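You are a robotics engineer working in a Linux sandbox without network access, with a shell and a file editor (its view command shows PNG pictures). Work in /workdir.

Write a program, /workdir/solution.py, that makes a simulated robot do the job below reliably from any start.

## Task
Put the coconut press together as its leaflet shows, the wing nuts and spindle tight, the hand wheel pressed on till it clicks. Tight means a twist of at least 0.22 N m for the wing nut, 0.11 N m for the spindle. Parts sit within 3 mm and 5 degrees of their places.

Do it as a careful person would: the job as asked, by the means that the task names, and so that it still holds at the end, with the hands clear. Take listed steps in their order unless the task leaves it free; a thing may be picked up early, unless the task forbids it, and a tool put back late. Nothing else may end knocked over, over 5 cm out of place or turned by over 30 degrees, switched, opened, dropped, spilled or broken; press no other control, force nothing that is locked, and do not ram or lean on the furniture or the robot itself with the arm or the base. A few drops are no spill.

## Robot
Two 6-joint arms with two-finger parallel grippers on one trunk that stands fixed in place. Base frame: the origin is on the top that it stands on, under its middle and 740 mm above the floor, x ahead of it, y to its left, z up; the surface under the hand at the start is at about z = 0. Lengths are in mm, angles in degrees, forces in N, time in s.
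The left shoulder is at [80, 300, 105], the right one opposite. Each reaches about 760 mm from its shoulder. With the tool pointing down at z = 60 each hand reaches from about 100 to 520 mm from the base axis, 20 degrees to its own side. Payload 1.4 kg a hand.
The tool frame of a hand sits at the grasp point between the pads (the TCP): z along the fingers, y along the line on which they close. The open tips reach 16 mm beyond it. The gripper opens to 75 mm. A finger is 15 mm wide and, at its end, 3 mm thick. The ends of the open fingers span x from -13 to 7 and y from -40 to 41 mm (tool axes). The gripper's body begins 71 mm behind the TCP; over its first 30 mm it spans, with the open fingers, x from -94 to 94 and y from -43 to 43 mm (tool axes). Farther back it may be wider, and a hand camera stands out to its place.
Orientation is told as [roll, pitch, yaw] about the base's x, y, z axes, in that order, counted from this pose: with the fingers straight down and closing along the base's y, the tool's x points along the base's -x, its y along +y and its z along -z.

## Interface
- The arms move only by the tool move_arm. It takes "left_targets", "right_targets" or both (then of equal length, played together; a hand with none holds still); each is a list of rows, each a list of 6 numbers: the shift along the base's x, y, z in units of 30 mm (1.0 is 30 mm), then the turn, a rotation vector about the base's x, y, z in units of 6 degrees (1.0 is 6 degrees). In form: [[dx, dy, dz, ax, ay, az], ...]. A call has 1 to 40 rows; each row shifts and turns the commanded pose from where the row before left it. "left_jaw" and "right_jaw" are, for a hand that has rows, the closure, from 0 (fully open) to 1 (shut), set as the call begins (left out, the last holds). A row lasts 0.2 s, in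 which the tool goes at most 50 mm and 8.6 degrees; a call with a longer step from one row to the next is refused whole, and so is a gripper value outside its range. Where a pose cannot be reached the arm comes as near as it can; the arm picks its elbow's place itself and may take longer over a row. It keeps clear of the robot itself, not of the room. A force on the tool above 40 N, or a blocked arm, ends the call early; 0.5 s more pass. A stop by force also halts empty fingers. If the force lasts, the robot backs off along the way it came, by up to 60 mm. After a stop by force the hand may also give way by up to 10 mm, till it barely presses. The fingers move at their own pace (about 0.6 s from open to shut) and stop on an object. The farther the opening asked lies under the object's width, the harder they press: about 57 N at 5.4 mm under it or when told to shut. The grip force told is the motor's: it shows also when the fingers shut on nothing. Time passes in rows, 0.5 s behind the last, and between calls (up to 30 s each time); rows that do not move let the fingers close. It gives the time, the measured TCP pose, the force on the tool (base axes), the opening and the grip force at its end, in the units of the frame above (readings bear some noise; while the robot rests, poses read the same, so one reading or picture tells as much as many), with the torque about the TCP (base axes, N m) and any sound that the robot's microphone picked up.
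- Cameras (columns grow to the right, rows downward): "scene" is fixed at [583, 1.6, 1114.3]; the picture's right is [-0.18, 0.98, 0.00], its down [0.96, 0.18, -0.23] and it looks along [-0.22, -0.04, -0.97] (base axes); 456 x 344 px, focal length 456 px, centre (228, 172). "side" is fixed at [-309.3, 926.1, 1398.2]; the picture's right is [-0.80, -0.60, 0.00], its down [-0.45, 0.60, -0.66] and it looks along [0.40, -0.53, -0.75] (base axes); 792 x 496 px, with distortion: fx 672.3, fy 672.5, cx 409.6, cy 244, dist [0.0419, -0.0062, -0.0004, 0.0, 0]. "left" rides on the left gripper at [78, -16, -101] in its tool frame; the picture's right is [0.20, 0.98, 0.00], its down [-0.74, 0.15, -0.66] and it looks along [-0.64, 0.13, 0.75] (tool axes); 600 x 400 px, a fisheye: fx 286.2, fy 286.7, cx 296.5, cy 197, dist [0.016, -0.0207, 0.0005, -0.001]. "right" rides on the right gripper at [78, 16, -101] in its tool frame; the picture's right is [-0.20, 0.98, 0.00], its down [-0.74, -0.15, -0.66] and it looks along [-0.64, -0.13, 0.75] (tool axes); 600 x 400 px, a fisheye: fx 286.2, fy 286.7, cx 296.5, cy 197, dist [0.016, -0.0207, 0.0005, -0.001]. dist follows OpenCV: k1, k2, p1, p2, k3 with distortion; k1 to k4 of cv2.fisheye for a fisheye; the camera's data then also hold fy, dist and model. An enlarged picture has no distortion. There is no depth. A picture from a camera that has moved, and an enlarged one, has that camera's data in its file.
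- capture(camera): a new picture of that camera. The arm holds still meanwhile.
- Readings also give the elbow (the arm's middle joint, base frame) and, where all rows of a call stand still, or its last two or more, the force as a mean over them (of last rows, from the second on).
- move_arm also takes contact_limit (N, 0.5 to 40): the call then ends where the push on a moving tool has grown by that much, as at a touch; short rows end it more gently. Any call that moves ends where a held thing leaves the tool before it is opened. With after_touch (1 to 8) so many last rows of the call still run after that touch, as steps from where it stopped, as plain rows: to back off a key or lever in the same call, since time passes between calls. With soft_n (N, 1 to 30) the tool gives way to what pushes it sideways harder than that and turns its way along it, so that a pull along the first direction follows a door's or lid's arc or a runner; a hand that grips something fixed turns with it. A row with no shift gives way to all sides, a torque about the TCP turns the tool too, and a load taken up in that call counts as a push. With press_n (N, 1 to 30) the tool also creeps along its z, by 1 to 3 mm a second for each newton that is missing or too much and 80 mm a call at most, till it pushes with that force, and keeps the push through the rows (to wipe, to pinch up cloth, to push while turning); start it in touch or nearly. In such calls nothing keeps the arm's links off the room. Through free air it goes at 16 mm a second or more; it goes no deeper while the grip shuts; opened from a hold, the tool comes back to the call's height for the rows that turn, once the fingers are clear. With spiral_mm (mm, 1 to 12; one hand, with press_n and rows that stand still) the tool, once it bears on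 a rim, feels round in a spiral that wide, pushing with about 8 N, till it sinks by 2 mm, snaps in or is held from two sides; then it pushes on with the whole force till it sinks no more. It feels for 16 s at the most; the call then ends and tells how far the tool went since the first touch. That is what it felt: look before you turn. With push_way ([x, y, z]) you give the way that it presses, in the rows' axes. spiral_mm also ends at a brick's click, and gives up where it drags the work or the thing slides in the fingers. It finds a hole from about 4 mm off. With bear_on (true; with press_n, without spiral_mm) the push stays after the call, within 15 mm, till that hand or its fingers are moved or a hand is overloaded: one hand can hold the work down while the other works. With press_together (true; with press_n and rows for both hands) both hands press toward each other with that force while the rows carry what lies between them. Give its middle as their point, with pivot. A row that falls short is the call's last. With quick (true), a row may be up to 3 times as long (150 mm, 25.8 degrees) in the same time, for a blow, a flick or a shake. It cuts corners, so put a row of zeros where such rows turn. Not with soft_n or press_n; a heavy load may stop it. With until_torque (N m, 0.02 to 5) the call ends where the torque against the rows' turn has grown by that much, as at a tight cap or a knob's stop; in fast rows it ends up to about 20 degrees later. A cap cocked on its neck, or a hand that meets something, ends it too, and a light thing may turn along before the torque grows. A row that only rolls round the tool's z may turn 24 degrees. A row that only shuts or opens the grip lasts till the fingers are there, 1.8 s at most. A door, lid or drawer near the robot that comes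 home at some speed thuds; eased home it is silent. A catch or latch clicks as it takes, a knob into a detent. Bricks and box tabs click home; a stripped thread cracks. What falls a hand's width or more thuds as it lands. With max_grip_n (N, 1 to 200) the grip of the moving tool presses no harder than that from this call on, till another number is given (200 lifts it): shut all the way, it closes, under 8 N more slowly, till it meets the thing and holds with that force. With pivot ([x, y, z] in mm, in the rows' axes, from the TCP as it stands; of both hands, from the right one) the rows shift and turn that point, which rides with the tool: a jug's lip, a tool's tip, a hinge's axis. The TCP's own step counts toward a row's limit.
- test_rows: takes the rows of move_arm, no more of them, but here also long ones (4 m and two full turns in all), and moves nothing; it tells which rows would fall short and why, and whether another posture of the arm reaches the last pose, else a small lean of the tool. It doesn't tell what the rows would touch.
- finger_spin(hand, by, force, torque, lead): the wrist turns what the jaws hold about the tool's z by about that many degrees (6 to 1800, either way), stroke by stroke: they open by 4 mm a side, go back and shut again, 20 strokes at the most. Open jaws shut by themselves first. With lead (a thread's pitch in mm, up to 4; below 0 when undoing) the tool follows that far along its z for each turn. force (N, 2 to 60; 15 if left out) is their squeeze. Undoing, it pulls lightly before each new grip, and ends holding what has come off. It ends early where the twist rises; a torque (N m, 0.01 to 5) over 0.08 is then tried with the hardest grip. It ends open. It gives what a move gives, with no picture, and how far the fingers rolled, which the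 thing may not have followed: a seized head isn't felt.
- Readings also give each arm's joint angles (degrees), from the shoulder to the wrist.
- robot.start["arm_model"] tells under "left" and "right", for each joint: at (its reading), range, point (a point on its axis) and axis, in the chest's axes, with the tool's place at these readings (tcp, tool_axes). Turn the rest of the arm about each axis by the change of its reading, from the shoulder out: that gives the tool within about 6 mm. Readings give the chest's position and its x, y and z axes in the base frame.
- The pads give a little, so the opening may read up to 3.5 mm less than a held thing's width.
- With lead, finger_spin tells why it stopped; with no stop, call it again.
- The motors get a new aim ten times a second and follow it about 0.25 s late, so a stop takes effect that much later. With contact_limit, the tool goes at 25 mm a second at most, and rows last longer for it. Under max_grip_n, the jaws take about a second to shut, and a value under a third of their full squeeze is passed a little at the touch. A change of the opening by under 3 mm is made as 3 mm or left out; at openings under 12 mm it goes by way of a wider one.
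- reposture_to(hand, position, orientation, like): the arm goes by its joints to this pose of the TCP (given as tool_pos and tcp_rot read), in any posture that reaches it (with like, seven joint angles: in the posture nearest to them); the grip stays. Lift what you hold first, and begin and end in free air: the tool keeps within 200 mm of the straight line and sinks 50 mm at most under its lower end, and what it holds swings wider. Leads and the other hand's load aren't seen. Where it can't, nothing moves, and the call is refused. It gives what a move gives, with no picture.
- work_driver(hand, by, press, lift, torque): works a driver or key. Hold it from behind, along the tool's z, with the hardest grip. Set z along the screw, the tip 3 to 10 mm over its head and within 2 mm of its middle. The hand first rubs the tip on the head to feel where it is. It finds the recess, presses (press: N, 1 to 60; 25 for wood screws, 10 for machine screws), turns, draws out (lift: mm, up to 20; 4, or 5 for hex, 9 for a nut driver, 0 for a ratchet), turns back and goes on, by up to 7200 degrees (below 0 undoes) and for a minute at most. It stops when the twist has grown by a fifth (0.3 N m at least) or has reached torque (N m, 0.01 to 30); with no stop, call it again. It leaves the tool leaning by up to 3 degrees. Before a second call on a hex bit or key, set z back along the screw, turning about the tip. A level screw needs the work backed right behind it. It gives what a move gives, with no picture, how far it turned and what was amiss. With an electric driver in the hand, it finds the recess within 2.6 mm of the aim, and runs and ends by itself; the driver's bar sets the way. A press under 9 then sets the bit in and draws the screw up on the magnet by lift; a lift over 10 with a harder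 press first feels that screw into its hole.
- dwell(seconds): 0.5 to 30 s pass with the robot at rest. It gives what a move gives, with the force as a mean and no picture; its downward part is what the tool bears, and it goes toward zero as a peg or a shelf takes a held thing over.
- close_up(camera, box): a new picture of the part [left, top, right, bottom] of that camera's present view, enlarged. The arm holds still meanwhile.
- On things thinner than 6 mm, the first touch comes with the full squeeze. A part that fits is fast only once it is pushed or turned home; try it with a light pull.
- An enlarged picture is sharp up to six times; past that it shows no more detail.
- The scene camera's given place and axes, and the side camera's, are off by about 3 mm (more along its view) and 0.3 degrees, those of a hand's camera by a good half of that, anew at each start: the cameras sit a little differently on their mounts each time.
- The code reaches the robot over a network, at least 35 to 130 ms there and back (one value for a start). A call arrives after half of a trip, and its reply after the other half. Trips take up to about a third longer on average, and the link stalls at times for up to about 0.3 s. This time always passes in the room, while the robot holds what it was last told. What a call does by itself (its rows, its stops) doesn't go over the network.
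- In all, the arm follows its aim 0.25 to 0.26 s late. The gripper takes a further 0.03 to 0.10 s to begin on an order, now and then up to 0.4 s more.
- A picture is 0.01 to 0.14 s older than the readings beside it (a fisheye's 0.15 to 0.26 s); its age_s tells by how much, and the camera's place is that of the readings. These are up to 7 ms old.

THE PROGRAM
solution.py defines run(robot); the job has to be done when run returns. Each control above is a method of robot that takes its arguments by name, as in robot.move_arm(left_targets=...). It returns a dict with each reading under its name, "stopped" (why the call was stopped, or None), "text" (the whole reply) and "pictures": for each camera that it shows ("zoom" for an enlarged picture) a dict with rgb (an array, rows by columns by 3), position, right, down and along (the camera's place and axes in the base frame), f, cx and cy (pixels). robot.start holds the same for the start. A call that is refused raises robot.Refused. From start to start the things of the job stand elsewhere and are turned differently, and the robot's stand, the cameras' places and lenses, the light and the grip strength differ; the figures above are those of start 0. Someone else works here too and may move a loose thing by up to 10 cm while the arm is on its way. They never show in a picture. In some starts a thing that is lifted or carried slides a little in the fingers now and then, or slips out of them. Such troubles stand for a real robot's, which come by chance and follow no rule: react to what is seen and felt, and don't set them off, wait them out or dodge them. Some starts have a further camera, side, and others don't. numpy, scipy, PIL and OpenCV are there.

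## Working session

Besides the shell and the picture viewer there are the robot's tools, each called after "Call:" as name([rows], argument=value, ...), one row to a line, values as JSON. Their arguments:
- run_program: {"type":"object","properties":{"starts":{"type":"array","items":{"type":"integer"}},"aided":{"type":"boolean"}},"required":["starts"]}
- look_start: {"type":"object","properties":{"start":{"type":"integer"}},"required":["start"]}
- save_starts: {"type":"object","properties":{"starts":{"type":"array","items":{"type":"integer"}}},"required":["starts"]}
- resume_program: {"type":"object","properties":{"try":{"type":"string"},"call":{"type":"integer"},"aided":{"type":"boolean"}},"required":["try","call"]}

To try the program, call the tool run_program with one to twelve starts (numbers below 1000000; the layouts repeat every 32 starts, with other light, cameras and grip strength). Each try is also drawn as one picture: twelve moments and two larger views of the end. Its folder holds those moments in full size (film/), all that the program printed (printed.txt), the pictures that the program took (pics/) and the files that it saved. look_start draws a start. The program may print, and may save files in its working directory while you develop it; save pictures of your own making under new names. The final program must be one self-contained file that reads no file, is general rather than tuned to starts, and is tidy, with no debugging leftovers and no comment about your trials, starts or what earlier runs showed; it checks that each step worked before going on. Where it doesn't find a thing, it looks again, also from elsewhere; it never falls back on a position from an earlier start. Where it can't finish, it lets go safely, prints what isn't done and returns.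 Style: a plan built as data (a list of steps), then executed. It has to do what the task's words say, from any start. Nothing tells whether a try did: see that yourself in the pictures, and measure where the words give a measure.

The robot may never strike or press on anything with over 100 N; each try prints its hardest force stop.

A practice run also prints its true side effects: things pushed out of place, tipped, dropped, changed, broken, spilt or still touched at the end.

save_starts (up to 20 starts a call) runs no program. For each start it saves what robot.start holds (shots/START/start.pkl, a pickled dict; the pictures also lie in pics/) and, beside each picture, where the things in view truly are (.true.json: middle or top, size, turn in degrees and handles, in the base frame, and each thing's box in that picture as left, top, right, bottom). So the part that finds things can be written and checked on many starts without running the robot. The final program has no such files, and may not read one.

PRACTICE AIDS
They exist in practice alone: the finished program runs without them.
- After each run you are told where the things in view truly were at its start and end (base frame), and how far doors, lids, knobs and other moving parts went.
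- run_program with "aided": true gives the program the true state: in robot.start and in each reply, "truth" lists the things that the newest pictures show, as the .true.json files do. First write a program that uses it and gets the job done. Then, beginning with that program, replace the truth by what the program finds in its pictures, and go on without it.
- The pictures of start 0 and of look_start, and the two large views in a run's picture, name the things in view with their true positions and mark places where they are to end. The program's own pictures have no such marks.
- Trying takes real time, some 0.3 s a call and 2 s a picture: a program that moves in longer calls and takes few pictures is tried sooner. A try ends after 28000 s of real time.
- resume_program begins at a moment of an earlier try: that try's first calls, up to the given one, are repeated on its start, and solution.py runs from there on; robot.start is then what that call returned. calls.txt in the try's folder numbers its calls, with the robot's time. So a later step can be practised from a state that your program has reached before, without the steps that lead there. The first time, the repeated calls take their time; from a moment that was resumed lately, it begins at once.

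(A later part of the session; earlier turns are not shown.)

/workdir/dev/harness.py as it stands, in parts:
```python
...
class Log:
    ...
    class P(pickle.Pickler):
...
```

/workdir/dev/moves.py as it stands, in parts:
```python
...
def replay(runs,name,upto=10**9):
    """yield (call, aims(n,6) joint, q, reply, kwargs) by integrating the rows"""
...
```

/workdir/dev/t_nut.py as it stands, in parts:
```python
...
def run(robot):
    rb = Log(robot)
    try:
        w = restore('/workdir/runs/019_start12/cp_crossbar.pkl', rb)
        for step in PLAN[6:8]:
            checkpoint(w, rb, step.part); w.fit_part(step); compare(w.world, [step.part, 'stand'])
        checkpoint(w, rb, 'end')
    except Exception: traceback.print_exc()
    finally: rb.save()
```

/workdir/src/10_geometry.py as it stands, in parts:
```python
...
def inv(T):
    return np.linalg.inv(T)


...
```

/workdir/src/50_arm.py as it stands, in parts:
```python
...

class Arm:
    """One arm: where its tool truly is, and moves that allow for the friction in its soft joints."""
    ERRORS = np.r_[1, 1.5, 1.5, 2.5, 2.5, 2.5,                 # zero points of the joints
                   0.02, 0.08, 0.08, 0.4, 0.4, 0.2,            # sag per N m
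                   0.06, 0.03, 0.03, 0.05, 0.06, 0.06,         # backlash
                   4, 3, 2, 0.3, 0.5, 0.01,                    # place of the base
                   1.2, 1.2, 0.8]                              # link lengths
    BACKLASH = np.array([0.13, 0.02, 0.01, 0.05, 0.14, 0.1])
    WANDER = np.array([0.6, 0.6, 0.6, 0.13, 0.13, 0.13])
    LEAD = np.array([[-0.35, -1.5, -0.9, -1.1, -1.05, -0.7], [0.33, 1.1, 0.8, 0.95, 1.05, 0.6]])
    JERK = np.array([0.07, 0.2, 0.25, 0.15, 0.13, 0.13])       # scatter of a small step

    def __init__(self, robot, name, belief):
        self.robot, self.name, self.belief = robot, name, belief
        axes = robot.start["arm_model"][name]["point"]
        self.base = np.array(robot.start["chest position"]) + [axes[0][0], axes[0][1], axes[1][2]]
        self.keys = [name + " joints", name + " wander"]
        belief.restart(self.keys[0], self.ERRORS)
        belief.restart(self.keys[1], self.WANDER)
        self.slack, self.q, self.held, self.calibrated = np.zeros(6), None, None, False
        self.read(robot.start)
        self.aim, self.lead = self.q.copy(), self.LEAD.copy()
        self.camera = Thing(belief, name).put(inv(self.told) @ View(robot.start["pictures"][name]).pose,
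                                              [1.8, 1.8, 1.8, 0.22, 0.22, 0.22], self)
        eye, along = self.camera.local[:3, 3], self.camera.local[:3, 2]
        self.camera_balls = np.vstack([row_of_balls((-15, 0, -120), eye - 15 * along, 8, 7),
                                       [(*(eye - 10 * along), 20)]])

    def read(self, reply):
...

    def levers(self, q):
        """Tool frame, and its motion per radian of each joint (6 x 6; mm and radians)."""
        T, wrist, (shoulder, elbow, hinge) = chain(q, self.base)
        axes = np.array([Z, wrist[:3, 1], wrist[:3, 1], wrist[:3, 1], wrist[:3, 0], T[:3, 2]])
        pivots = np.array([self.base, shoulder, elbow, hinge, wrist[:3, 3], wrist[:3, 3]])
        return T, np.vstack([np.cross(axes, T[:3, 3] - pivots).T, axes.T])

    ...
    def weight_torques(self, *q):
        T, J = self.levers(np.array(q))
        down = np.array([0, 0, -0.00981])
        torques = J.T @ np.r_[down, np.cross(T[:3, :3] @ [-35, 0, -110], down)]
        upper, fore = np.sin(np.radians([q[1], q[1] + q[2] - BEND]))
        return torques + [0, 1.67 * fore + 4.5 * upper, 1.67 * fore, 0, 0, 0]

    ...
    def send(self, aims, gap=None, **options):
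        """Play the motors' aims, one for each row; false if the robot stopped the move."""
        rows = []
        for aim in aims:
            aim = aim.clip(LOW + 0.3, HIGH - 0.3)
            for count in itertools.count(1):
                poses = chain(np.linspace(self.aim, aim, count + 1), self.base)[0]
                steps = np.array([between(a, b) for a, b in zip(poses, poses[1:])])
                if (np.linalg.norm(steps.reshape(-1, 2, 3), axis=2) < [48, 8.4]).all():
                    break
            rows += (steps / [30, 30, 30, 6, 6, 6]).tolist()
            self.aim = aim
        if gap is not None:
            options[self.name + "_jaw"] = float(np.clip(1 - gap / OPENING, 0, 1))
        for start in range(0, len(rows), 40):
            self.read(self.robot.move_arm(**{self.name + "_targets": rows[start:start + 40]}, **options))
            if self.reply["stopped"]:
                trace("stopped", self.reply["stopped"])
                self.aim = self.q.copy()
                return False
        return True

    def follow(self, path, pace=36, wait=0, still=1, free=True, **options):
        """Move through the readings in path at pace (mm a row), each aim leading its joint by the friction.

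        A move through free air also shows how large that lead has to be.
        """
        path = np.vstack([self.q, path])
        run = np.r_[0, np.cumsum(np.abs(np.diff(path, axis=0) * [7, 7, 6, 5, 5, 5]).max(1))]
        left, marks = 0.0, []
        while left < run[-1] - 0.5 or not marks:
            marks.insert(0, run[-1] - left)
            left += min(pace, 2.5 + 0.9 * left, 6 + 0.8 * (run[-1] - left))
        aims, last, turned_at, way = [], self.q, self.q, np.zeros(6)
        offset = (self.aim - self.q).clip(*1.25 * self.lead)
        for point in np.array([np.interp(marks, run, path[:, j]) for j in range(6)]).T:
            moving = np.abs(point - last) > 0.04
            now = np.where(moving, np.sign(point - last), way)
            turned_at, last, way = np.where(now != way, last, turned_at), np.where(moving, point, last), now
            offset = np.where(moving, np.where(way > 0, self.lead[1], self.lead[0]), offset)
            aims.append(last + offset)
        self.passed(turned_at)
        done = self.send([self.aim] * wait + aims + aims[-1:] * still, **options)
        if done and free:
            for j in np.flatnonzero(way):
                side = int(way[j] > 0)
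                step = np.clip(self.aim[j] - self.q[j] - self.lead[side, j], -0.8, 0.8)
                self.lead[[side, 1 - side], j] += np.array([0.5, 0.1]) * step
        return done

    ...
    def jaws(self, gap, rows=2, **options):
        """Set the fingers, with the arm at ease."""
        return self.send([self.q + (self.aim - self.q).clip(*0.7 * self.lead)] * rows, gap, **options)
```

```bash
cd /workdir; cat src/20_parts.py src/40_belief.py src/45_hand.py; cat dev/harness.py dev/lib.py dev/t_plan.py
```

```text
# ---------------------------------------------------------------- the parts' shapes

def loop(points):
    return list(points) + [points[0]]


def rectangle(x, y, z):
    return loop([(x[0], y[0], z), (x[1], y[0], z), (x[1], y[1], z), (x[0], y[1], z)])


def turned(*profile):
    return Shape([(0, 0, profile)])


def rounded_top(x, y, z, radius):
    """The upper and the upright edges of a block with rounded edges, as bends."""
    size, bends = np.array([x, y, z], float) + [radius, -radius], []
    for axis, angle in itertools.product(range(3), range(15, 360, 30)):
        before, out, after = (np.roll(rot(X * (angle + turn)) @ Y, axis) for turn in (-15, 0, 15))
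        ends = [np.where(out > 0.1, size[:, 1], np.where(out < -0.1, size[:, 0], size[:, k])) for k in (0, 1)]
        if out[2] > -0.1:
            bends.append((ends + radius * out, before, after))
    return bends


def bead(r, z, radius, first, last):
    return [(r + radius * np.cos(a), z + radius * np.sin(a), 0) for a in np.radians(np.arange(first, last + 1, 30))]


PLATE, DECK, SHOULDER, STUD_TOP, POST_X, RING_Y = 8.0, 52.0, 156.0, 182.0, 89.9, -102.8
CORNERS = list(itertools.product((-1, 1), repeat=2))


def make_stand():
    """Origin on the table midway between the posts; the beaker's ring lies along -y."""
    posts = [(s * POST_X, 0, [(9, DECK, 1), (9, SHOULDER, 1), (4.85, SHOULDER, 0), (4.85, STUD_TOP - 2.6, 0),
                              (4, STUD_TOP - 0.1, 1), (0, STUD_TOP - 0.1, 0)]) for s in (-1, 1)]
    pegs = [(50.25 * a, 50.25 * b, [(3.85, DECK, 1), (3.85, 58.4, 0), (1.2, 64, 1), (0, 64, 0)]) for a, b in CORNERS]
    ring = [(0, RING_Y, [(27.95, PLATE, 1), (27.95, 14, 1), (25.4, 14, 1), (23.45, 11.9, 1), (23.45, PLATE, 1)])]
    wood = np.array([(-111.7, 111.7), (-71.6, 79.75), (4, DECK)])
    plate = np.array([(-114.1, 114.1), (-134.1, 81.5), (-0.5, PLATE)])
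    return Shape(posts + pegs + ring, [box(*wood + [0.9, -0.9]), box(*plate + [0.5, -0.5])],
                 [rectangle((-111.4, 111.4), (-71.3, 79.5), PLATE + 0.4)],
                 rounded_top(*wood, 3.2) + rounded_top(*plate, 1.5))


def make_pan():
    """The spout points along -y."""
    dish = [(0, 0, 0), (65.6, 0, 1), (65.9, 20, 1), (63, 20, 1), (63, 4, 1), (4, 4, 1), (4, 9, 0), (1.5, 12, 1),
            (0, 12, 0)]
    studs = [(x, y, [(3, 4, 1), (3, 9, 0), (1.1, 12.6, 0)]) for x, y, _ in circle(52.1, 0, 6)]
    lines = [[(10.5 * s, -66, z), (10.5 * s, -98, z)] for s in (-1, 1) for z in (0, 13.7)]
    lines.append([(-10.5, -98, 13.7), (-10.5, -98, 0), (10.5, -98, 0), (10.5, -98, 13.7)])
    spout = [box(x, (-98, -65), (0, z)) for x, z in (((-10.5, 10.5), 2.5), ((-10.5, -9), 13.7), ((9, 10.5), 13.7))]
    return Shape([(0, 0, dish)] + studs, spout, lines)


def make_crossbar():
    size = ((-105.7, 105.7), (-15.85, 15.85))
    boss = (0, 0, [(14.25, 12, 1), (14.25, 22, 1), (8.7, 22, 1), (7.5, 20.4, 0), (7.5, 12, 0)])
    holes = [(s * POST_X, 0, [(5.6, 11.9, 1), (5.6, 11.5, 0)]) for s in (-1, 1)]
    lines = [rectangle(*size, z) for z in (0.4, 11.9)]
    lines += [[(105.7 * a, 15.85 * b, 0), (105.7 * a, 15.85 * b, 11.9)] for a, b in CORNERS]
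    return Shape([boss] + holes, [box(*size, (0, 11.9))], lines)


def make_nut():
    """The wings lie along x."""
    wing = ((10.35, 4), (19.7, 8.4), (22.1, 20.9), (20.3, 23.6), (14.3, 23.7), (9.85, 16))
    faces = [[(s * x, y, z) for x, z in wing] for s in (-1, 1) for y in (-1.9, 1.9)]
    hub = [(5.25, 0, 0), (10.35, 0, 1), (10.35, 16, 1), (5.25, 16, 1), (5.25, 0, 0)]
    return Shape([(0, 0, hub)], [faces[0] + faces[1], faces[2] + faces[3]], faces)


def make_wheel():
    """Six lobes, one of them along x."""
    a = np.arange(73) * np.pi / 36
    rim = lambda r, z: np.c_[(r + 1.55 * np.cos(6 * a))[:, None] * np.c_[np.cos(a), np.sin(a)], np.full(73, z)]
    under, low, high, top = rim(24.4, 12.8), rim(25.75, 14.3), rim(25.75, 24.2), rim(24.5, 25.5)
    out = unit(np.cross(low[np.r_[1:73, 1]] - low[np.r_[71, 0:72]], Z))
    bends = [(under, -Z, out - Z), (low, out - Z, out), (high, out, out + Z), (top, out + Z, Z)]
    bends += [([low[k], high[k]], out[k] + out[k - 1], out[k] + out[k + 1]) for k in range(1, 72)]
    core = np.vstack([circle(26.2, z, 6) for z in (13.4, 25)])
    return Shape([(0, 0, [(0, 0, 0), (10.8, 0, 0), (11.5, 0.7, 0), (11.5, 12.8, 0)])], [core], bends=bends)


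def make_leaflet():
    """A board that leans back along x."""
    face = [(-96, -210, 3), (-96, 210, 3), (56, 210, 263), (56, -210, 263)]
    return Shape([], [face + [(x, y, z) for x, z in ((96, 0), (62, 260)) for y in (-210, 210)]], [loop(face)])


class Kind:
    """What a part looks like and how it may lie.

    colours: points in the part with the colour that they show;
    fold: how often it repeats in a turn about its z (0 for a round part);
    rests: the turns from upright in which it can lie on the table.
    """

    def __init__(self, shape, colours, fold=0, rests=((0, 0, 0),)):
        self.shape, self.fold = shape, fold
        self.colours = [(name, np.array(points, float)) for name, points in colours.items()]
        self.rests = [self._resting(rot(turn)) for turn in rests]

    def _resting(self, R):
        middle = R @ [0, 0, self.shape.centre[2]]
        return frame((-middle[0], -middle[1], -(self.shape.corners @ R[2]).min()), R)

    def marks(self, rest):
        """The coloured points of the part lying at rest, and points of the table around it."""
        marks = [(name, apply(rest, points)) for name, points in self.colours]
        if all(name != "table" for name, _ in marks):
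            z = marks[0][1][:, 2].mean()
            foot, ways = apply(rest, self.shape.corners)[:, :2], circle(1, 0, 16)[:, :2]
            foot = foot[(ways @ foot.T).argmax(1)] + (6 + z / 2) * ways
            foot = np.vstack([foot, foot[:1]])
            run = np.r_[0, np.cumsum(np.linalg.norm(np.diff(foot, axis=0), axis=1))]
            at = np.arange(16) / 16 * run[-1]
            marks.append(("table", np.c_[np.interp(at, run, foot[:, 0]), np.interp(at, run, foot[:, 1]), [z] * 16]))
        return marks

    def period(self, rest):
        """The turn on the table after which it looks the same (0: any)."""
        return 360 if rest[2, 2] ** 2 < 0.99 else 360 / self.fold if self.fold else 0


def rings(*sizes):
    return np.vstack([circle(r, z, 8) for r, z in sizes])


KINDS = {
    "stand": Kind(make_stand(), {"wood": box((-95, -45, 0, 45, 95), (-62, 0, 62), (DECK,)),
                                 "pale": box((-95, -50, 50, 95), (-127, -110), (PLATE,))}, 1),
    "leaflet": Kind(make_leaflet(), {"print": [(-96 + 152 * t, y, 3 + 260 * t) for t in (0.1, 0.35, 0.6, 0.85)
                                               for y in (-180, -110, -35, 35, 110, 180)],
                                     "table": [(-108, y, 0) for y in range(-200, 201, 50)]
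                                     + [(-85, y, 0) for y in (-235, -225, 225, 235)]}, 1),
    "pan": Kind(make_pan(), {"pale": np.vstack([rings((58, 10), (25, 4)), box((-3, 3), (-75, -90), (6,))])}, 1),
    "crossbar": Kind(make_crossbar(), {"red": box((-100, -70, -45, -25, 25, 45, 70, 100), (-9, 9), (10,))}, 2),
    "piston": Kind(turned((0, 0, 0), (42.4, 0, 0), (43.4, 3, 1), (43.4, 26, 1), (11.9, 26, 1), (11.9, 44.5, 1),
                          (10.5, 46, 1), (0, 46, 0)), {"blue": rings((37, 16), (18, 24))}),
    "sieve": Kind(turned((0, 0, 0), (43, 0, 1), (43, 3.4, 0), (41.4, 5, 0), (8, 5, 1), (8, 18, 1), (5, 21, 1),
                         (0, 21, 0)), {"brass": rings((37, 4), (18, 4))}),
    "bag": Kind(turned((0, 0, 0), (35.5, 0, 0), (39.5, 3, 0), (40.6, 9, 0), (41.25, 22, 0), (40.7, 36, 0),
                       (39.5, 42, 0), (33, 46.4, 0), (20, 48.8, 0), (10.6, 51.9, 1), (10.6, 54, 0), (12.9, 65.7, 1),
                       (0, 65.7, 0)), {"cream": rings((33, 32), (16, 48))}),
    "cylinder": Kind(turned((45, 0, 0), *bead(46.4, 1.6, 1.5, -75, 45), (47, 3.2, 0), (47, 84.8, 0),
                            *bead(46.4, 86.4, 1.5, -45, 195), (45, 84.8, 0), (45, 0, 0)),
                     {"steel": rings((40, 20), (40, 72), (20, 48))}),
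    "block": Kind(turned((0, 0, 0), (31.8, 0, 1), (31.8, 28, 1), (7.85, 28, 1), (7.4, 27, 0), (7.4, 2, 0)),
                  {"wood": rings((26, 16), (17, 24))}),
    "beaker": Kind(turned((0, 0, 0), (20.8, 0, 0), (22.5, 1.8, 0), (25.55, 36.9, 0), (26.3, 36.9, 1), (26.3, 38.9, 1),
                          (24.2, 38.9, 1), (21.3, 2.3, 1), (0, 2.3, 0)), {"grey": rings((17, 24), (8, 16))}),
    "wheel": Kind(make_wheel(), {"black": rings((19, 20), (8, 20))}, 6),
    "nut": Kind(make_nut(), {"brass": np.vstack([circle(7.5, 12, 6), box((-17, -12, 12, 17), (0,), (16,))])}, 2),
    "spindle": Kind(turned((0, 0, 0), (4.5, 0, 1), (6.7, 4, 0), (6.7, 50, 0), (13.8, 50, 1), (13.8, 63.7, 1),
                           (4.95, 63.7, 0), (4.95, 73, 0), (3.6, 74.7, 1), (0, 74.7, 0)),
                    {"metal": np.vstack([box((0,), (0,), range(6, 72, 8)), box((0,), (-8, 8), (54, 60))])},
                    rests=((0, 81.7, 0),)),
}

# The middle and the spread of: red over blue, green over both and brightness (as logarithms,
# against the table top), and the amount of fine detail.
COLOURS = {
    "table": ((0, 0, -0.1, 0), (0.11, 0.055, 0.55, 1)),
    "wood": ((0.8, -0.07, -0.45, 0), (0.4, 0.11, 0.6, 1)),
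    "brass": ((1.0, 0.15, -0.35, 0), (0.55, 0.14, 0.8, 1)),
    "red": ((1.15, -0.45, -0.7, 0), (0.6, 0.25, 0.65, 1)),
    "blue": ((-0.55, -0.05, -0.3, 0), (0.33, 0.1, 0.6, 1)),
    "pale": ((0.29, -0.045, 0.25, 0), (0.15, 0.06, 0.65, 1)),
    "cream": ((0.41, -0.02, 0.2, 0), (0.12, 0.05, 0.6, 1)),
    "grey": ((0.32, -0.04, -0.25, 0), (0.15, 0.06, 0.6, 1)),
    "black": ((0.26, -0.04, -1.15, 0), (0.18, 0.08, 0.5, 1)),
    "steel": ((0.08, -0.02, -0.75, 0.07), (0.18, 0.07, 0.55, 0.06)),
    "metal": ((0.23, -0.04, -0.25, 0.07), (0.15, 0.06, 0.95, 0.055)),
    "print": ((0.38, -0.04, 0, 0.07), (0.28, 0.12, 0.9, 0.052)),
}
# ---------------------------------------------------------------- what is known, and how well

class Belief:
    """A Kalman filter over named blocks of small corrections."""

    def __init__(self):
        self.x, self.P, self.at = np.zeros(0), np.zeros((0, 0)), {}

    def __getitem__(self, key):
        return self.x[self.at[key]]

    def restart(self, key, sigma, J=None):
        """Set a block to zero, uncertain by sigma (or by a covariance) on top of what J takes from the others."""
        sigma = np.asarray(sigma, float)
        if key not in self.at:
            self.at[key] = slice(len(self.x), len(self.x) + len(sigma))
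            self.x, self.P = np.pad(self.x, (0, len(sigma))), np.pad(self.P, (0, len(sigma)))
        at = self.at[key]
        J = np.zeros((len(sigma), len(self.x))) if J is None else np.pad(J, ((0, 0), (0, len(self.x) - J.shape[1])))
        cross = J @ self.P
        own = cross @ J.T + (np.diag(sigma ** 2) if sigma.ndim == 1 else sigma)
        self.x[at], self.P[at], self.P[:, at] = 0, cross, cross.T
        self.P[at, at] = own

    def loosen(self, key, sigma, keep=1.0):
        at = self.at[key]
        self.x[at] *= keep
        self.P[at] *= keep
        self.P[:, at] *= keep
        self.P[at, at] += np.diag(np.square(sigma))

    def slope(self, pose, keys):
        """The value of the function pose, and how it changes with the blocks named."""
        T, J = pose(), np.zeros((6, len(self.x)))
        for key in set(keys):
            for i in range(len(self.x))[self.at[key]]:
                self.x[i] += 1e-3
                J[:, i] = between(T, pose()) / 1e-3
                self.x[i] -= 1e-3
        return T, J

    def learn(self, pose, keys, found, H, pull, floor):
        """Take in a fit: pose() was found at found, with information H and the remaining pull."""
        soften = np.linalg.inv(np.eye(6) + H @ floor)
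        H, pull, before = soften @ H, soften @ pull, self.x.copy()
        for _ in range(3):
            T, J = self.slope(pose, keys)
            gain = self.P @ J.T @ np.linalg.inv(np.eye(6) + H @ J @ self.P @ J.T)
            self.x = before + gain @ (H @ (between(T, found) + J @ (self.x - before)) + pull)
        self.P = self.P - gain @ H @ J @ self.P
        self.P = (self.P + self.P.T) / 2


class Thing:
    """Something with a pose: in the room, or on a parent that carries it along."""

    def __init__(self, belief, name, kind=None):
        self.belief, self.name, self.kind = belief, name, kind
        self.shape = kind.shape if kind else None
        self.local = self.parent = self.rest = None
        self.play = np.zeros(6)                     # how far it may shift unnoticed

    @property
    def known(self):
        return self.local is not None

    @property
    def keys(self):
        return [self.name] + (self.parent.keys if self.parent else [])

    def pose(self):
        T = nudge(self.local, self.belief[self.name])
        return self.parent.pose() @ T if self.parent else T

    def put(self, local, sigma, parent=None, play=(0,) * 6):
        self.local, self.parent, self.play = local, parent, np.array(play, float)
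        self.belief.restart(self.name, sigma)
        return self

    def hang_on(self, parent, sigma, play):
        """Change the parent; the pose stays, and gets less sure by sigma."""
        above = parent.pose if parent else frame
        local, J = self.belief.slope(lambda: inv(above()) @ self.pose(), self.keys + (parent.keys if parent else []))
        self.local, self.parent, self.play = local, parent, np.array(play, float)
        self.belief.restart(self.name, sigma, J)

    def seen_from(self, other, stirred=False):
        """The pose in the other's frame and its covariance; if stirred, as if it had shifted by its play."""
        T, J = self.belief.slope(lambda: inv(other.pose()) @ self.pose(), self.keys + other.keys)
        own = J[:, self.belief.at[self.name]] * self.play * stirred
        return T, J @ self.belief.P @ J.T + own @ own.T
# ---------------------------------------------------------------- the robot's bulk, as balls (x, y, z, radius)

FINGER = np.array([(14.5, -8, 6.5, 3), (4, -14, 7, 4), (-2, -19, 7, 5), (-22, -32, 8, 8.5), (-40, -48, 9, 15),
                   (-50, -94, 9, 20), (-63, -96, 9, 24)])          # z, x from, x to, thickness


def finger_balls():
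    """The finger on the +y side of shut jaws."""
    balls = []
    for z in (14.5, 11.5, 8, 4, 0, -5, -11, -18, -26, -35, -46, -60):
        low, high, thick = (np.interp(-z, -FINGER[:, 0], FINGER[:, k]) for k in (1, 2, 3))
        r = thick / 2
        count = int(np.ceil((high - low - thick) / max(thick, 4))) + 1
        balls += [(x, r, z, r) for x in np.linspace(low + r, high - r, count)]
    return np.array(balls)


def row_of_balls(a, b, radius, count):
    return np.c_[np.linspace(a, b, count), np.full(count, radius)]


FINGER_BALLS = finger_balls()
PALM_BALLS = np.vstack([np.c_[box((-82, -56, -30, -4), (-33, -11, 11, 33), (-84,)), np.full(16, 16)],
                        row_of_balls((-44, 0, -110), (-44, 0, -166), 32, 3), [(-82, 0, -110, 16)]])
WRIST_BALLS = np.array([(-40, 0, -5, 38), (-72, 0, 0, 38), (-45, 0, -45, 34), (0, 0, -74, 42)])


def placed(T, balls):
    """Balls carried by a frame, or by each of several."""
    centres = balls[:, :3] @ np.swapaxes(T[..., :3, :3], -1, -2) + T[..., None, :3, 3]
    return np.concatenate([centres, np.broadcast_to(balls[:, 3:], centres.shape[:-1] + (1,))], -1)


def hand_balls(gap):
    finger = FINGER_BALLS + [0, gap / 2, 0, 0]
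    return np.vstack([finger, finger * [1, -1, 1, 1], PALM_BALLS])


def make_fingers():
    """The edges of the open fingers that the hand's camera sees."""
    outer = ((8.2, 39.0, 12), (6.4, 42.5, -2), (9.3, 46.1, -24), (9.2, 54.5, -44))
    inner = ((-7, 37.5, 12), (-18.6, 37.5, -2), (-31.6, 37.5, -22), (-44, 37.5, -40))
    lines = [[(x, side * y, z) for x, y, z in line] for side in (-1, 1) for line in (outer, inner)]
    return Shape([], [box((-94, 6), (-43, 43), (-100, -71))], lines)

# ---- development harness
import pickle, time, traceback, os
np.set_printoptions(precision=2, suppress=True, linewidth=250)
NM = {'press stand':'stand','drip pan':'pan','sieve disc':'sieve','pulp bag':'bag','press cylinder':'cylinder','piston':'piston','enamel beaker':'beaker','spindle block':'block','wing nut':'nut','crossbar':'crossbar','hand wheel':'wheel','spindle':'spindle','press leaflet':'leaflet'}
DEV = dict(n=0, t=0.0, ov=0, truth={}, t0=time.time(), file=None, moves=[], pic=0)
class Log:
    def __init__(s, robot, first=0):
        s.r = robot; s.start = robot.start; s.Refused = robot.Refused; s.spent = {}; DEV['n'] = first; s.note(robot.start)
    def note(s, r):
        DEV['t'] = r.get('time', DEV['t']); DEV['pic'] += len(r.get('pictures') or {})
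        tr = r.get('truth') or []
        if isinstance(tr, dict): tr = tr.get('things', [])
        for nm in {t['name'] for t in tr}:
            if nm in NM: DEV['truth'][NM[nm]] = [(DEV['n'], t) for t in tr if t['name'] == nm]
    def __getattr__(s, n):
        def f(**k):
            t = time.time(); r = getattr(s.r, n)(**k); a = s.spent.setdefault(n, [0, 0]); a[0] += 1; a[1] += time.time() - t
            DEV['n'] += 1; s.note(r)
            if n not in ('capture', 'close_up'):
                DEV['moves'].append((DEV['n'], n, k, {a: b for a, b in r.items() if a != 'pictures'}))
                for key in r:
                    if 'sound' in key or 'hear' in key: trace('SOUND', key, r[key])
            return r
        return f
    def save(s):
        pickle.dump(DEV['moves'], open('moves.pkl', 'wb')); print({k: (v[0], round(v[1])) for k, v in s.spent.items()}, 'real', round(time.time() - DEV['t0']), 'cpu', round(time.process_time()), 'sim', DEV['t'])
def fmt(a):
    if isinstance(a, (float, np.floating)): return '%.2f' % a
    if isinstance(a, (np.ndarray, tuple, list)):
        try: return '[' + ' '.join('%.2f' % v for v in np.ravel(np.array(a, float))) + ']'
        except Exception: pass
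    return str(a)
def trace(*a, fit=None):
    if DEV['file'] is None: DEV['file'] = open('trace.txt', 'w')
    tag = ''
    if fit is not None:
        DEV['ov'] += 1; tag = ' ov%04d' % DEV['ov']
        im = np.ascontiguousarray(fit.view.rgb.clip(0, 255).astype(np.uint8)[..., ::-1])
        p = fit.visible(fit.view, fit.pose, 7)[0]
        for u, v in fit.view.project(p): cv2.circle(im, (int(u * 16), int(v * 16)), 14, (0, 0, 255), -1, cv2.LINE_AA, 4)
        cv2.putText(im, '%d ' % DEV['ov'] + ' '.join(fmt(x) for x in a[:5]), (4, 16), 0, 0.55, (0, 255, 255), 1, cv2.LINE_AA)
        cv2.imwrite('ov%04d.jpg' % DEV['ov'], im, [cv2.IMWRITE_JPEG_QUALITY, 80])
    DEV['file'].write('%d %.0f ' % (DEV['n'], DEV['t']) + ' '.join(fmt(x) for x in a) + tag + '\n'); DEV['file'].flush()
def compare(world, names=None):
    for name, th in world.things.items():
        if names and name not in names: continue
        tr = DEV['truth'].get(name.split()[-1])
        if not th.known: trace('cmp', name, 'UNKNOWN'); continue
        T = th.pose(); c = apply(T, th.shape.centre)
        if not tr: trace('cmp', name, c, 'no truth'); continue
        n, t = min(tr, key=lambda e: np.linalg.norm(np.array(e[1]['centre']) - c))
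        trace('cmp', name, c, 'err', c - t['centre'], 'yaw', yaw_of(T), t['yaw'], 'lean', lean_of(T), t['tilt'], 'at', n)
def shared():
    d = {('g', k): v for k, v in globals().items() if isinstance(v, type) and v.__module__ == Shape.__module__}
    d.update({('k', k): v for k, v in KINDS.items()}); d.update({('s', k): v.shape for k, v in KINDS.items()})
    d.update({('m', 0): ARM_FOOT, ('m', 1): MAST}); return d
def checkpoint(obj, rb, tag):
    ids = {id(v): k for k, v in shared().items()}; ids[id(rb)] = ('r', 0)
    class P(pickle.Pickler):
        def persistent_id(s, o): return ids.get(id(o))
    for arm in obj.arms: arm.reply = {k: v for k, v in arm.reply.items() if k != 'pictures'}
    P(open('cp_%s.pkl' % tag.replace(' ', '_'), 'wb')).dump((DEV['n'], obj)); trace('CHECKPOINT', tag, DEV['n']); print('cp', tag, DEV['n'], end='; ')
def restore(path, rb):
    d = shared(); d['r', 0] = rb
    class U(pickle.Unpickler):
        def persistent_load(s, k): return d[k]
    DEV['n'], obj = U(open(path, 'rb')).load(); return obj
import sys,pickle,glob,time; sys.path.insert(0,'/workdir/dev')
for f in sorted(glob.glob('/workdir/src/*.py')): exec(compile(open(f).read(),f,'exec'))
import truth
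from mont import mont
np.set_printoptions(precision=2,suppress=True,linewidth=220)
NM={'press stand':'stand','drip pan':'pan','sieve disc':'sieve','pulp bag':'bag','press cylinder':'cylinder','piston':'piston','enamel beaker':'beaker','spindle block':'block','wing nut':'nut','crossbar':'crossbar','hand wheel':'wheel','spindle':'spindle','press leaflet':'leaflet'}
def truepose(t):
    if t['name']=='press leaflet': return flat(*t['centre'][:2],t['yaw']+90)
    return flat(*t['centre'][:2],t['yaw'])@frame((0,{'press stand':26.3,'drip pan':16}.get(t['name'],0),0))
def trace(*a,**k): pass
class Fake:
    Refused=Exception
    def __init__(s,start): s.start=start
    def capture(s,camera): return {'pictures':{camera:s.start['pictures'][camera]}}
def start(s): return pickle.load(open(f'/workdir/shots/{s}/start.pkl','rb'))
import json
from PIL import Image
def pic(run,n,cam=None):
    f=[f for f in glob.glob(f'/workdir/runs/{run}/pics/%03d_*.png'%n) if cam is None or cam in f][0]
    d=json.load(open(f[:-4]+'.json')); d['rgb']=np.array(Image.open(f).convert('RGB')); return d
def over(fit,scale=2,spacing=5,box=None):
    im=fit.view.rgb.clip(0,255).astype(np.uint8); im=cv2.resize(im,None,fx=scale,fy=scale,interpolation=cv2.INTER_CUBIC)
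    for u,v in (fit.view.project(fit.visible(fit.view,fit.pose,spacing)[0])+.5)*scale-.5: cv2.circle(im,(int(u*16),int(v*16)),14,(255,0,0),-1,cv2.LINE_AA,4)
    return im if box is None else im[int(box[1]*scale):int(box[3]*scale),int(box[0]*scale):int(box[2]*scale)]
def mock(s,cls=None):
    w=(cls or Worker)(Fake(start(s))); W=w.world; nuts=['first nut','second nut']
    for t in truth.things(s):
        if t['name'] in NM:
            n=NM[t['name']]; n=nuts.pop(0) if n=='nut' else n
            T=truepose(t); W.stand_up(W[n],W[n].kind.rests[0],T[0,3],T[1,3],yaw_of(T),1)
    if not W["leaflet"].known: W.stand_up(W["leaflet"],frame(),644,W["stand"].pose()[1,3]+20,0,1)
    for a,turn in zip(w.arms,(45,0)): a.q=REST+turn*np.eye(6)[0]; a.calibrated=True
    return w
RESUME = None; LAST = 99
def run(robot):
    rb = Log(robot); w = None
    try:
        names = [s.part for s in PLAN]
        if RESUME:
            w = restore('/workdir/runs/%s/cp_%s.pkl' % (RESUME[0], RESUME[1].replace(' ', '_')), rb); first = names.index(RESUME[1])
        else:
            w = Worker(rb); w.begin(); first = 0
            for arm in w.arms:
                w.calibrate(arm); w.park(arm)
        for step in PLAN[first:LAST]:
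            checkpoint(w, rb, step.part); w.fit_part(step); compare(w.world, [step.part, 'stand'])
        checkpoint(w, rb, 'end')
    except Exception: traceback.print_exc()
    finally: rb.save()
```

```bash
cd /workdir; cat src/10_geometry.py | grep -n -E '^(def|class|    def) ' ; sed -n 1,75p src/10_geometry.py; grep -n -E '^(def|class|    def) ' src/30_view.py; cat dev/moves.py
```

```text
6:def unit(v):
10:def rot(vector):
15:def rotvec(R):
21:def spin(axis, angle):
33:def frame(p=(0, 0, 0), R=np.eye(3)):
39:def flat(x, y, yaw=0.0, z=0.0):
44:def inv(T):
48:def apply(T, points):
52:def nudge(T, d):
57:def shifted(T, d):
61:def between(A, B):
66:def yaw_of(T):
70:def lean_of(T):
74:def wrap(angle, period=360.0):
78:def circle(radius, z=0.0, count=24, centre=(0, 0)):
83:def box(x, y, z):
87:class Shape:
96:    def __init__(self, lathes=(), blocks=(), lines=(), bends=()):
122:    def _sample(self, number, chain, before, after):
134:    def skin(self):
142:    def sections(self):
145:    def _section(self, profile):
155:    def distance(self, points):
168:    def outline(self, eye):
184:    def hides(self, points, eye, start=1.2):
# ---------------------------------------------------------------- geometry (mm, degrees)

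X, Y, Z = np.eye(3)


def unit(v):
    return v / (np.linalg.norm(v, axis=-1, keepdims=True) + 1e-12)


def rot(vector):
    """Rotation matrix of a rotation vector in degrees."""
    return cv2.Rodrigues(np.radians(np.asarray(vector, float)))[0]


def rotvec(R):
    v = np.array([R[2, 1] - R[1, 2], R[0, 2] - R[2, 0], R[1, 0] - R[0, 1]]) / 2
    sine = np.linalg.norm(v)
    return v / (sine + 1e-15) * np.degrees(np.arctan2(sine, (np.trace(R[:3, :3]) - 1) / 2))


def spin(axis, angle):
    """Rotation matrices about axis 0, 1 or 2, for an array of angles."""
    angle = np.radians(angle)
    i, j = (axis + 1) % 3, (axis + 2) % 3
    R = np.zeros(np.shape(angle) + (3, 3))
    R[..., axis, axis] = 1
    R[..., i, i] = R[..., j, j] = np.cos(angle)
    R[..., j, i] = np.sin(angle)
    R[..., i, j] = -R[..., j, i]
    return R


def frame(p=(0, 0, 0), R=np.eye(3)):
    T = np.zeros(np.broadcast_shapes(np.shape(p)[:-1], R.shape[:-2]) + (4, 4))
    T[..., :3, :3], T[..., :3, 3], T[..., 3, 3] = R, p, 1
    return T


def flat(x, y, yaw=0.0, z=0.0):
    """An upright frame."""
    return frame((x, y, z), rot(Z * yaw))


def inv(T):
    return np.linalg.inv(T)


def apply(T, points):
    return np.asarray(points) @ T[:3, :3].T + T[:3, 3]


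def nudge(T, d):
    """T shifted by d[:3] and turned about its own origin by d[3:], both in the outer axes."""
    return frame(T[:3, 3] + d[:3], rot(d[3:]) @ T[:3, :3])


def shifted(T, d):
    return frame(T[..., :3, 3] + d, T[..., :3, :3])


def between(A, B):
    """The nudge that takes A to B."""
    return np.r_[B[:3, 3] - A[:3, 3], rotvec(B[:3, :3] @ A[:3, :3].T)]


def yaw_of(T):
    return np.degrees(np.arctan2(T[1, 0], T[0, 0]))


def lean_of(T):
    return np.degrees(np.arccos(np.clip(T[2, 2], -1, 1)))


def wrap(angle, period=360.0):
    return (angle + period / 2) % period - period / 2
3:class View:
6:    def __init__(self, picture):
14:    def _develop(self, rgb):
22:    def halved(self, times=1):
32:    def colours(self):
39:    def project(self, points):
54:    def shows(self, points, margin=3):
61:    def slopes(self, points):
66:    def sample(self, image, uv):
73:    def find_edges(self, uv, normals, reach):
88:    def strength(self):
102:    def score(self, uv, normals):
109:    def edges_of(self, shape, pose, spacing):
120:    def motion(self, points, pivot):
126:class Screen:
129:    def __init__(self, shapes, balls):
132:    def hides(self, points):
143:class Fit:
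150:    def __init__(self, view, members, pose, screen):
154:    def visible(self, view, pose, spacing=3.0):
165:    def rank(self, poses, shifts):
176:    def search(self, spread):
202:    def refine(self, spread):
226:    def surprise(self, pose, spread):
exec(open('/workdir/dev/lib.py').read())
def replay(runs,name,upto=10**9):
    """yield (call, aims(n,6) joint, q, reply, kwargs) by integrating the rows"""
    s=int(runs[0].split('start')[1]); st=start(s%32); w=Worker(Fake(st)); arm=[a for a in w.arms if a.name==name][0]; T=arm.told.copy(); M={}
    for r in runs:
        mv=pickle.load(open(f'/workdir/runs/{r}/moves.pkl','rb')); M={k:v for k,v in M.items() if not mv or k<mv[0][0]}; M.update({m[0]:m for m in mv})
    for n in sorted(M):
        _,fn,k,r=M[n]
        if name+'_targets' not in k: continue
        A=[]
        for row in k[name+'_targets']: T=nudge(T,np.array(row)*[30,30,30,6,6,6]); A.append(joints_for(T,arm.base))
        arm.read(r); yield n,np.array(A),arm.q.copy(),arm,k
```

View /workdir/start0/pics/000_scene.png

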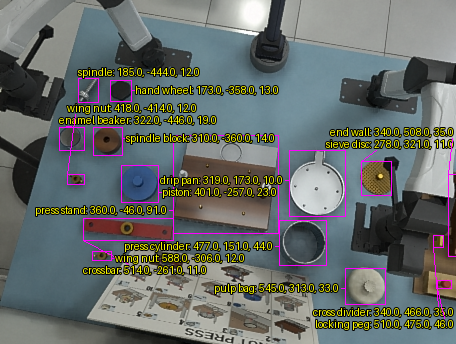

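```bash
cd /workdir; cat > /tmp/f.py <<'E'
exec(open('/workdir/dev/moves.py').read())
DR=np.array([0.46,0.5,0.47,1.05,1.01,0.8]); DL=np.array([0,0.15,0.14,0.26,0.29,0]); DP=np.array([0,.02,.04,.06,0,0])
K=np.array([100,100,90,8,8,8.])
for name in ('left','right'):
    prev=None; seg=[]; held=False
    for n,A,q,arm,k in replay(['019_start12','021_start12'],name):
        h=arm.squeeze>5 and arm.gap>1
        if h!=held and seg:
            R=np.array([s[0] for s in seg]); C=np.array([s[1] for s in seg]); M=np.array([s[2] for s in seg])
            m=(R*C*M).sum()/((C*C*M).sum()+1e-9)
            print(name,n,'held' if held else 'free',len(seg),'mass %.2f'%m,'mean',(R*M).sum(0)/(M.sum(0)+1e-9),'rms',np.sqrt((R*R*M).sum(0)/(M.sum(0)+1e-9))); seg=[]
        held=h
        if prev is not None:
            d=q-prev; tail=A[-1]-A[max(len(A)-5,0)]; s=np.sign(d); ok=(np.abs(d)>1.0)&(np.sign(tail)==s)
            t=arm.weight_torques(*q); r=A[-1]-q-s*(DR+DL*np.abs(t))+DP*t
            T,J=arm.levers(q); c=np.degrees(J.T@np.r_[0,0,0.00981,0,0,0]/K)
            if ok.any() and np.abs(r*ok).max()<3: seg.append((r,c,ok))
        prev=q
E
python3 /tmp/f.py
```

```text
left 118 free 7 mass 0.00 mean [ 0.18 -0.02 -0.03  0.05  0.08  0.1 ] rms [0.2  0.23 0.28 0.36 0.27 0.32]
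left 149 held 6 mass 0.45 mean [ 0.29 -0.56 -0.45 -1.01 -1.23  0.28] rms [0.29 0.57 0.49 1.71 1.23 0.61]
left 168 free 9 mass -0.01 mean [ 0.2  -0.08  0.01 -0.01  0.05  0.02] rms [0.21 0.21 0.15 0.22 0.2  0.31]
left 189 held 4 mass 0.18 mean [ 0.17 -0.33 -0.37 -0.18  0.1   0.31] rms [0.17 0.36 0.48 0.29 0.1  0.31]
left 202 free 4 mass 0.03 mean [ 0.05  0.19 -0.44  0.28 -0.12  0.03] rms [0.05 0.19 0.54 0.35 0.12 0.03]
left 237 held 6 mass 0.18 mean [ 0.37  0.   -0.53 -0.27  0.    0.41] rms [0.37 0.   0.65 0.47 0.   0.41]
left 252 free 6 mass -0.02 mean [ 0.13  0.17 -0.44  0.34  0.02 -0.01] rms [0.13 0.17 0.45 0.39 0.04 0.01]
left 293 held 7 mass 0.18 mean [ 0.18 -0.41 -0.82 -0.8   0.47 -0.24] rms [0.18 0.54 0.88 0.83 0.47 0.24]
left 307 free 4 mass -0.03 mean [ 0.1  -0.14 -0.46  0.38 -0.31 -0.06] rms [0.1  0.14 0.49 0.42 0.31 0.06]
left 343 held 9 mass 0.10 mean [ 0.07 -0.25 -0.57 -0.27 -0.07  0.16] rms [0.07 0.28 0.58 0.33 0.07 0.16]
right 68 free 7 mass 0.02 mean [ 0.22 -0.02  0.14 -0.18  0.   -0.  ] rms [0.27 0.14 0.24 0.22 0.33 0.21]
right 103 held 6 mass 0.04 mean [ 0.02 -0.11  0.03 -0.28  0.   -0.12] rms [0.02 0.11 0.23 0.37 0.   0.12]
right 359 free 7 mass 0.01 mean [ 0.25 -0.16  0.13 -0.22  0.05 -0.06] rms [0.28 0.19 0.27 0.25 0.09 0.06]
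right 390 held 6 mass 0.20 mean [-0.07 -0.28 -0.21 -1.02  0.85  0.08] rms [0.07 0.28 0.4  1.05 0.85 0.08]
right 409 free 8 mass 0.01 mean [ 0.34  0.    0.08 -0.21  0.19  0.26] rms [0.34 0.1  0.22 0.3  0.19 0.26]
right 468 held 18 mass 0.07 mean [ 0.09 -0.11 -0.37 -0.31  0.29  0.25] rms [0.11 0.37 0.68 0.34 0.34 0.39]
```

```bash
cd /workdir; python3 - <<'E'
import re
p='src/50_arm.py'; s=open(p).read()
s=s.replace('''class Arm:
    """One arm''','''class Drag:
    """How far the motors' aims have to lead the joints, for friction and for the load in the hand.

    The state holds corrections to the width and to the middle of each joint's dead band, and the load in kg.
    """
    BAND, BAND_PER_TORQUE = np.array([0.46, 0.5, 0.47, 1.05, 1.01, 0.8]), np.array([0, 0.15, 0.14, 0.26, 0.29, 0])
    DROOP, STIFFNESS = np.array([0, 0.02, 0.04, 0.06, 0, 0]), np.array([100, 100, 90, 8, 8, 8.0])

    def __init__(self, arm):
        self.arm, self.x, self.P = arm, np.zeros(13), np.diag(np.r_[[0.12] * 6, [0.2] * 6, 0] ** 2)

    def model(self, q, way):
        """The usual lead of joints that turn that way at q, and how it depends on the state."""
        torques = self.arm.weight_torques(*q)
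        sag = np.degrees(self.arm.levers(q)[1][2] * 0.00981 / self.STIFFNESS)
        usual = way * (self.BAND + self.BAND_PER_TORQUE * np.abs(torques)) - self.DROOP * torques
        return usual, np.c_[np.diag(way), np.eye(6), sag]

    def lead(self, q, way):
        usual, H = self.model(q, way * np.ones(6))
        return usual + H @ self.x

    def band(self, q, share=1.0):
        return self.lead(q, -share), self.lead(q, share)

    def loosen(self, sigma):
        self.P[6:12, 6:12] += np.eye(6) * sigma ** 2

    def carry(self, load):
        self.x[12], self.P[12], self.P[:, 12] = load, 0, 0
        self.P[12, 12] = load ** 2

    def learn(self, q, way, lead):
        """Take in the lead with which the joints that turned have come to rest in free air."""
        self.loosen(0.05)
        H, miss = self.model(q, way)[1][way != 0], (lead - self.lead(q, way))[way != 0]
        spread = H @ self.P @ H.T
        noise = np.maximum(0.23 ** 2, miss ** 2 / 5 - np.diag(spread))
        gain = self.P @ H.T @ np.linalg.inv(spread + np.diag(noise))
        self.x, self.P = self.x + gain @ miss, self.P - gain @ H @ self.P


class Arm:
    """One arm''')
s=s.replace('''    LEAD = np.array([[-0.35, -1.5, -0.9, -1.1, -1.05, -0.7], [0.33, 1.1, 0.8, 0.95, 1.05, 0.6]])
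''','')
s=s.replace("self.aim, self.lead = self.q.copy(), self.LEAD.copy()","self.aim, self.drag = self.q.copy(), Drag(self)")
s=s.replace("""                self.aim = self.q.copy()
                return False""","""                self.aim = self.q.copy()
                self.drag.loosen(0.5)
                return False""")
s=s.replace("offset = (self.aim - self.q).clip(*1.25 * self.lead)","offset = (self.aim - self.q).clip(*self.drag.band(self.q, 1.2))")
s=s.replace("offset = np.where(moving, np.where(way > 0, self.lead[1], self.lead[0]), offset)","offset = np.where(moving, self.drag.lead(point, way), offset)")
s=s.replace("""            for j in np.flatnonzero(way):
                side = int(way[j] > 0)
                step = np.clip(self.aim[j] - self.q[j] - self.lead[side, j], -0.8, 0.8)
                self.lead[[side, 1 - side], j] += np.array([0.5, 0.1]) * step
""","""            self.drag.learn(self.q, way * (way * (self.q - turned_at) > 0.1), self.aim - self.q)
""")
s=s.replace("(self.aim - self.q).clip(*0.7 * self.lead)","(self.aim - self.q).clip(*self.drag.band(self.q, 0.7))")
s=s.replace("""    def levers(self, q):
        \"\"\"Tool""","""    def levers(self, q):
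        \"\"\"Tool""")
open(p,'w').write(s)
E
cat > /tmp/f.py <<'E'
exec(open('/workdir/dev/moves.py').read())
for name in ('left','right'):
    prev=None; held=False; E=[]
    for n,A,q,arm,k in replay(['019_start12','021_start12'],name):
        h=arm.squeeze>5 and arm.gap>1
        if h!=held:
            if held: print(name,n,'load %.2f'%arm.drag.x[12], arm.drag.x[:12])
            arm.drag.carry(0.15*h)
        held=h
        if prev is not None:
            d=q-prev; tail=A[-1]-A[max(len(A)-5,0)]; s=np.sign(d); ok=(np.abs(d)>.3)&(np.sign(tail)==s)
            if ok.any() and n<445:
                r=(A[-1]-q-arm.drag.lead(q,s*ok)); E.append(np.where(ok,r,np.nan)); arm.drag.learn(q,s*ok,A[-1]-q)
        prev=q
    E=np.array(E); print(name,'rms',np.sqrt(np.nanmean(E**2,0)),'mad',1.48*np.nanmedian(np.abs(E),0))
E
python3 /tmp/f.py; grep -v -e ' look ' -e ' around ' -e examine -e ' hold ' runs/021_start12/trace.txt | tail -32 | cut -c1-250
```

```text
left 149 load 0.32 [ 0.02 -0.06  0.15  0.27 -0.14 -0.05  0.2  -0.09  0.08 -0.33  0.49  0.12]
left 189 load 0.15 [-0.01 -0.06  0.17  0.28 -0.15 -0.07  0.13 -0.1  -0.14  0.07  0.09  0.24]
left 237 load 0.20 [-0.04 -0.    0.17  0.25 -0.15 -0.07  0.13 -0.04 -0.16  0.31  0.02  0.21]
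left 293 load 0.18 [-0.05  0.01  0.18  0.21 -0.11 -0.1   0.15 -0.02 -0.51  0.46  0.19 -0.03]
left 343 load 0.13 [-0.05  0.01  0.17  0.21 -0.13 -0.08  0.1  -0.06 -0.36  0.31 -0.02  0.03]
left rms [0.15 0.23 0.34 0.36 0.48 0.28] mad [0.1  0.24 0.27 0.25 0.18 0.27]
right 103 load 0.10 [ 0.    0.04  0.07  0.01  0.04  0.09  0.2  -0.03  0.17 -0.26  0.14  0.05]
right 390 load 0.17 [-0.03  0.06  0.06 -0.    0.03  0.03  0.11 -0.16  0.12 -0.16 -0.04  0.04]
right 468 load 0.02 [-0.05  0.09  0.06 -0.01  0.01  0.06  0.21 -0.06 -0.17 -0.09  0.12  0.15]
right rms [0.2  0.19 0.29 0.26 0.23 0.21] mad [0.28 0.15 0.4  0.2  0.19 0.22]
394 406 placed crossbar [-0.53 0.27 -0.08] 0.21 -0.15 in stand [-0.53 0.27 155.92]
394 406 cmp stand [235.38 3.90 91.06] err [-2.62 -1.10 0.06] yaw -3.22 -3.00 lean 0.05 0 at 394
394 406 cmp crossbar [236.28 30.46 167.01] err [-2.72 -1.54 0.01] yaw -3.37 -3.00 lean 0.19 0 at 394
394 406 CHECKPOINT first nut 394
394 406 choose first nut right 1.88 20.70 30.00
400 415 settle 1 [0.91 0.33 2.25 0.05 -0.48 -0.14]
408 424 settle 6 [-0.69 0.14 -0.30 1.49 0.78 1.13]
409 426 gripped first nut 20.00 36.30
417 433 relative first nut [-0.11 -1.44 39.51] 0.73 sd [0.14 0.19 0.17 0.33 0.17 0.13]
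422 437 relative first nut [-0.07 -0.53 8.76] 1.24 sd [0.15 0.20 0.26 0.29 0.16 0.14]
428 445 settle 6 [0.23 0.17 2.21 -0.17 0.69 -0.17]
432 445 relative first nut [-0.68 -0.08 15.95] 0.86 sd [0.15 0.20 0.26 0.27 0.15 0.14]
438 454 settle 6 [0.03 -0.56 0.15 -0.73 0.40 2.19]
442 454 relative first nut [-0.11 0.58 17.74] 1.05 sd [0.12 0.16 0.19 0.25 0.15 0.13]
445 458 settle 3 [-0.29 -0.46 0.25 -0.74 0.99 1.38]
445 458 CHECKPOINT hover 445
447 459 X down 13 rel [-0.43 0.51 15.39] yaw 90.26 lean 0.69 F [-7.85 -6.37 -7.56] T [0.06 -0.08 -0.12] aim-q [-0.14 1.18 -1.34 0.79 -1.24 -0.91] true [329.00 27.00 196.00] -93.00 1 None
449 461 X down 10 rel [-0.37 2.02 13.00] yaw 90.32 lean 0.25 F [2.04 2.07 8.24] T [-0.20 -0.05 0.00] aim-q [-0.26 0.92 1.65 -1.90 -0.98 1.08] true [329.00 29.00 194.00] -93.00 1 None
451 463 X down 7 rel [-0.38 0.90 12.69] yaw 90.04 lean 0.86 F [5.61 5.08 5.88] T [-0.03 0.04 0.10] aim-q [-0.19 -1.08 0.97 -1.41 0.96 0.97] true [329.00 28.00 193.00] -93.00 2 None
453 466 X turn 15 rel [-0.39 -0.55 8.94] yaw 76.22 lean 0.11 F [3.90 3.30 2.40] T [0.02 0.05 0.13] aim-q [0.48 -1.55 0.64 -1.52 1.61 1.32] true [329.00 27.00 189.00] -106.00 0 None
455 468 X turn 30 rel [-0.50 -0.50 8.88] yaw 61.85 lean 0.27 F [6.90 5.90 5.60] T [-0.10 0.12 0.13] aim-q [0.66 -1.65 0.84 -1.71 1.47 1.26] true [329.00 27.00 189.00] -121.00 0 None
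457 470 X turn 45 rel [-0.79 -0.37 9.03] yaw 46.86 lean 0.37 F [-1.10 -3.80 -3.20] T [0.10 0.05 0.19] aim-q [0.58 1.08 -1.42 0.67 1.25 1.09] true [329.00 27.00 189.00] -136.00 0 None
459 473 X turn 60 rel [-0.70 -0.13 8.70] yaw 32.21 lean 0.57 F [-4.00 -8.70 -7.60] T [0.06 0.00 0.16] aim-q [0.54 1.31 -1.56 0.78 1.33 1.26] true [329.00 27.00 189.00] -151.00 0 None
461 475 X turn 75 rel [-0.85 0.05 8.64] yaw 17.64 lean 0.82 F [-4.70 -10.10 -6.30] T [0.06 0.04 0.16] aim-q [0.52 1.47 -1.80 1.12 1.34 1.47] true [329.00 27.00 189.00] -165.00 0 None
463 478 X turn 90 rel [-0.99 0.04 8.76] yaw 3.18 lean 1.13 F [-2.30 -9.20 -6.10] T [0.13 0.07 0.13] aim-q [0.48 1.33 -1.54 0.92 1.18 1.29] true [329.00 27.00 189.00] -180.00 0 None
463 478 CHECKPOINT turned 463
465 481 X pull rel [-1.25 -0.05 8.92] yaw 3.11 lean 1.05 F [-6.64 -11.60 -14.40] T [0.38 -0.12 0.01] aim-q [0.03 0.54 -3.38 0.70 1.12 0.27] true [329.00 27.00 189.00] 180.00 0 None
467 484 X back rel [-0.83 0.09 8.67] yaw 3.81 lean 0.74 F [4.53 9.81 6.30] T [-0.12 0.02 -0.10] aim-q [-0.07 -1.76 0.68 -1.60 -0.78 -0.87] true [329.00 27.00 189.00] -179.00 0 None
469 486 X open rel [-0.69 -0.13 8.45] yaw 3.65 lean 0.33 F [3.56 7.48 4.95] T [-0.11 0.04 -0.08] aim-q [-0.18 -1.05 -0.08 -0.50 -0.85 -0.62] true [329.00 27.00 189.00] -179.00 0 None
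469 486 cmp stand [235.26 3.87 91.08] err [-2.74 -1.13 0.08] yaw -3.22 -3.00 lean 0.05 0 at 469
469 486 cmp first nut [325.77 25.09 188.48] err [-3.23 -1.91 -0.52] yaw 0.43 -179.00 lean 0.34 0 at 469
469 486 CHECKPOINT end 469
```

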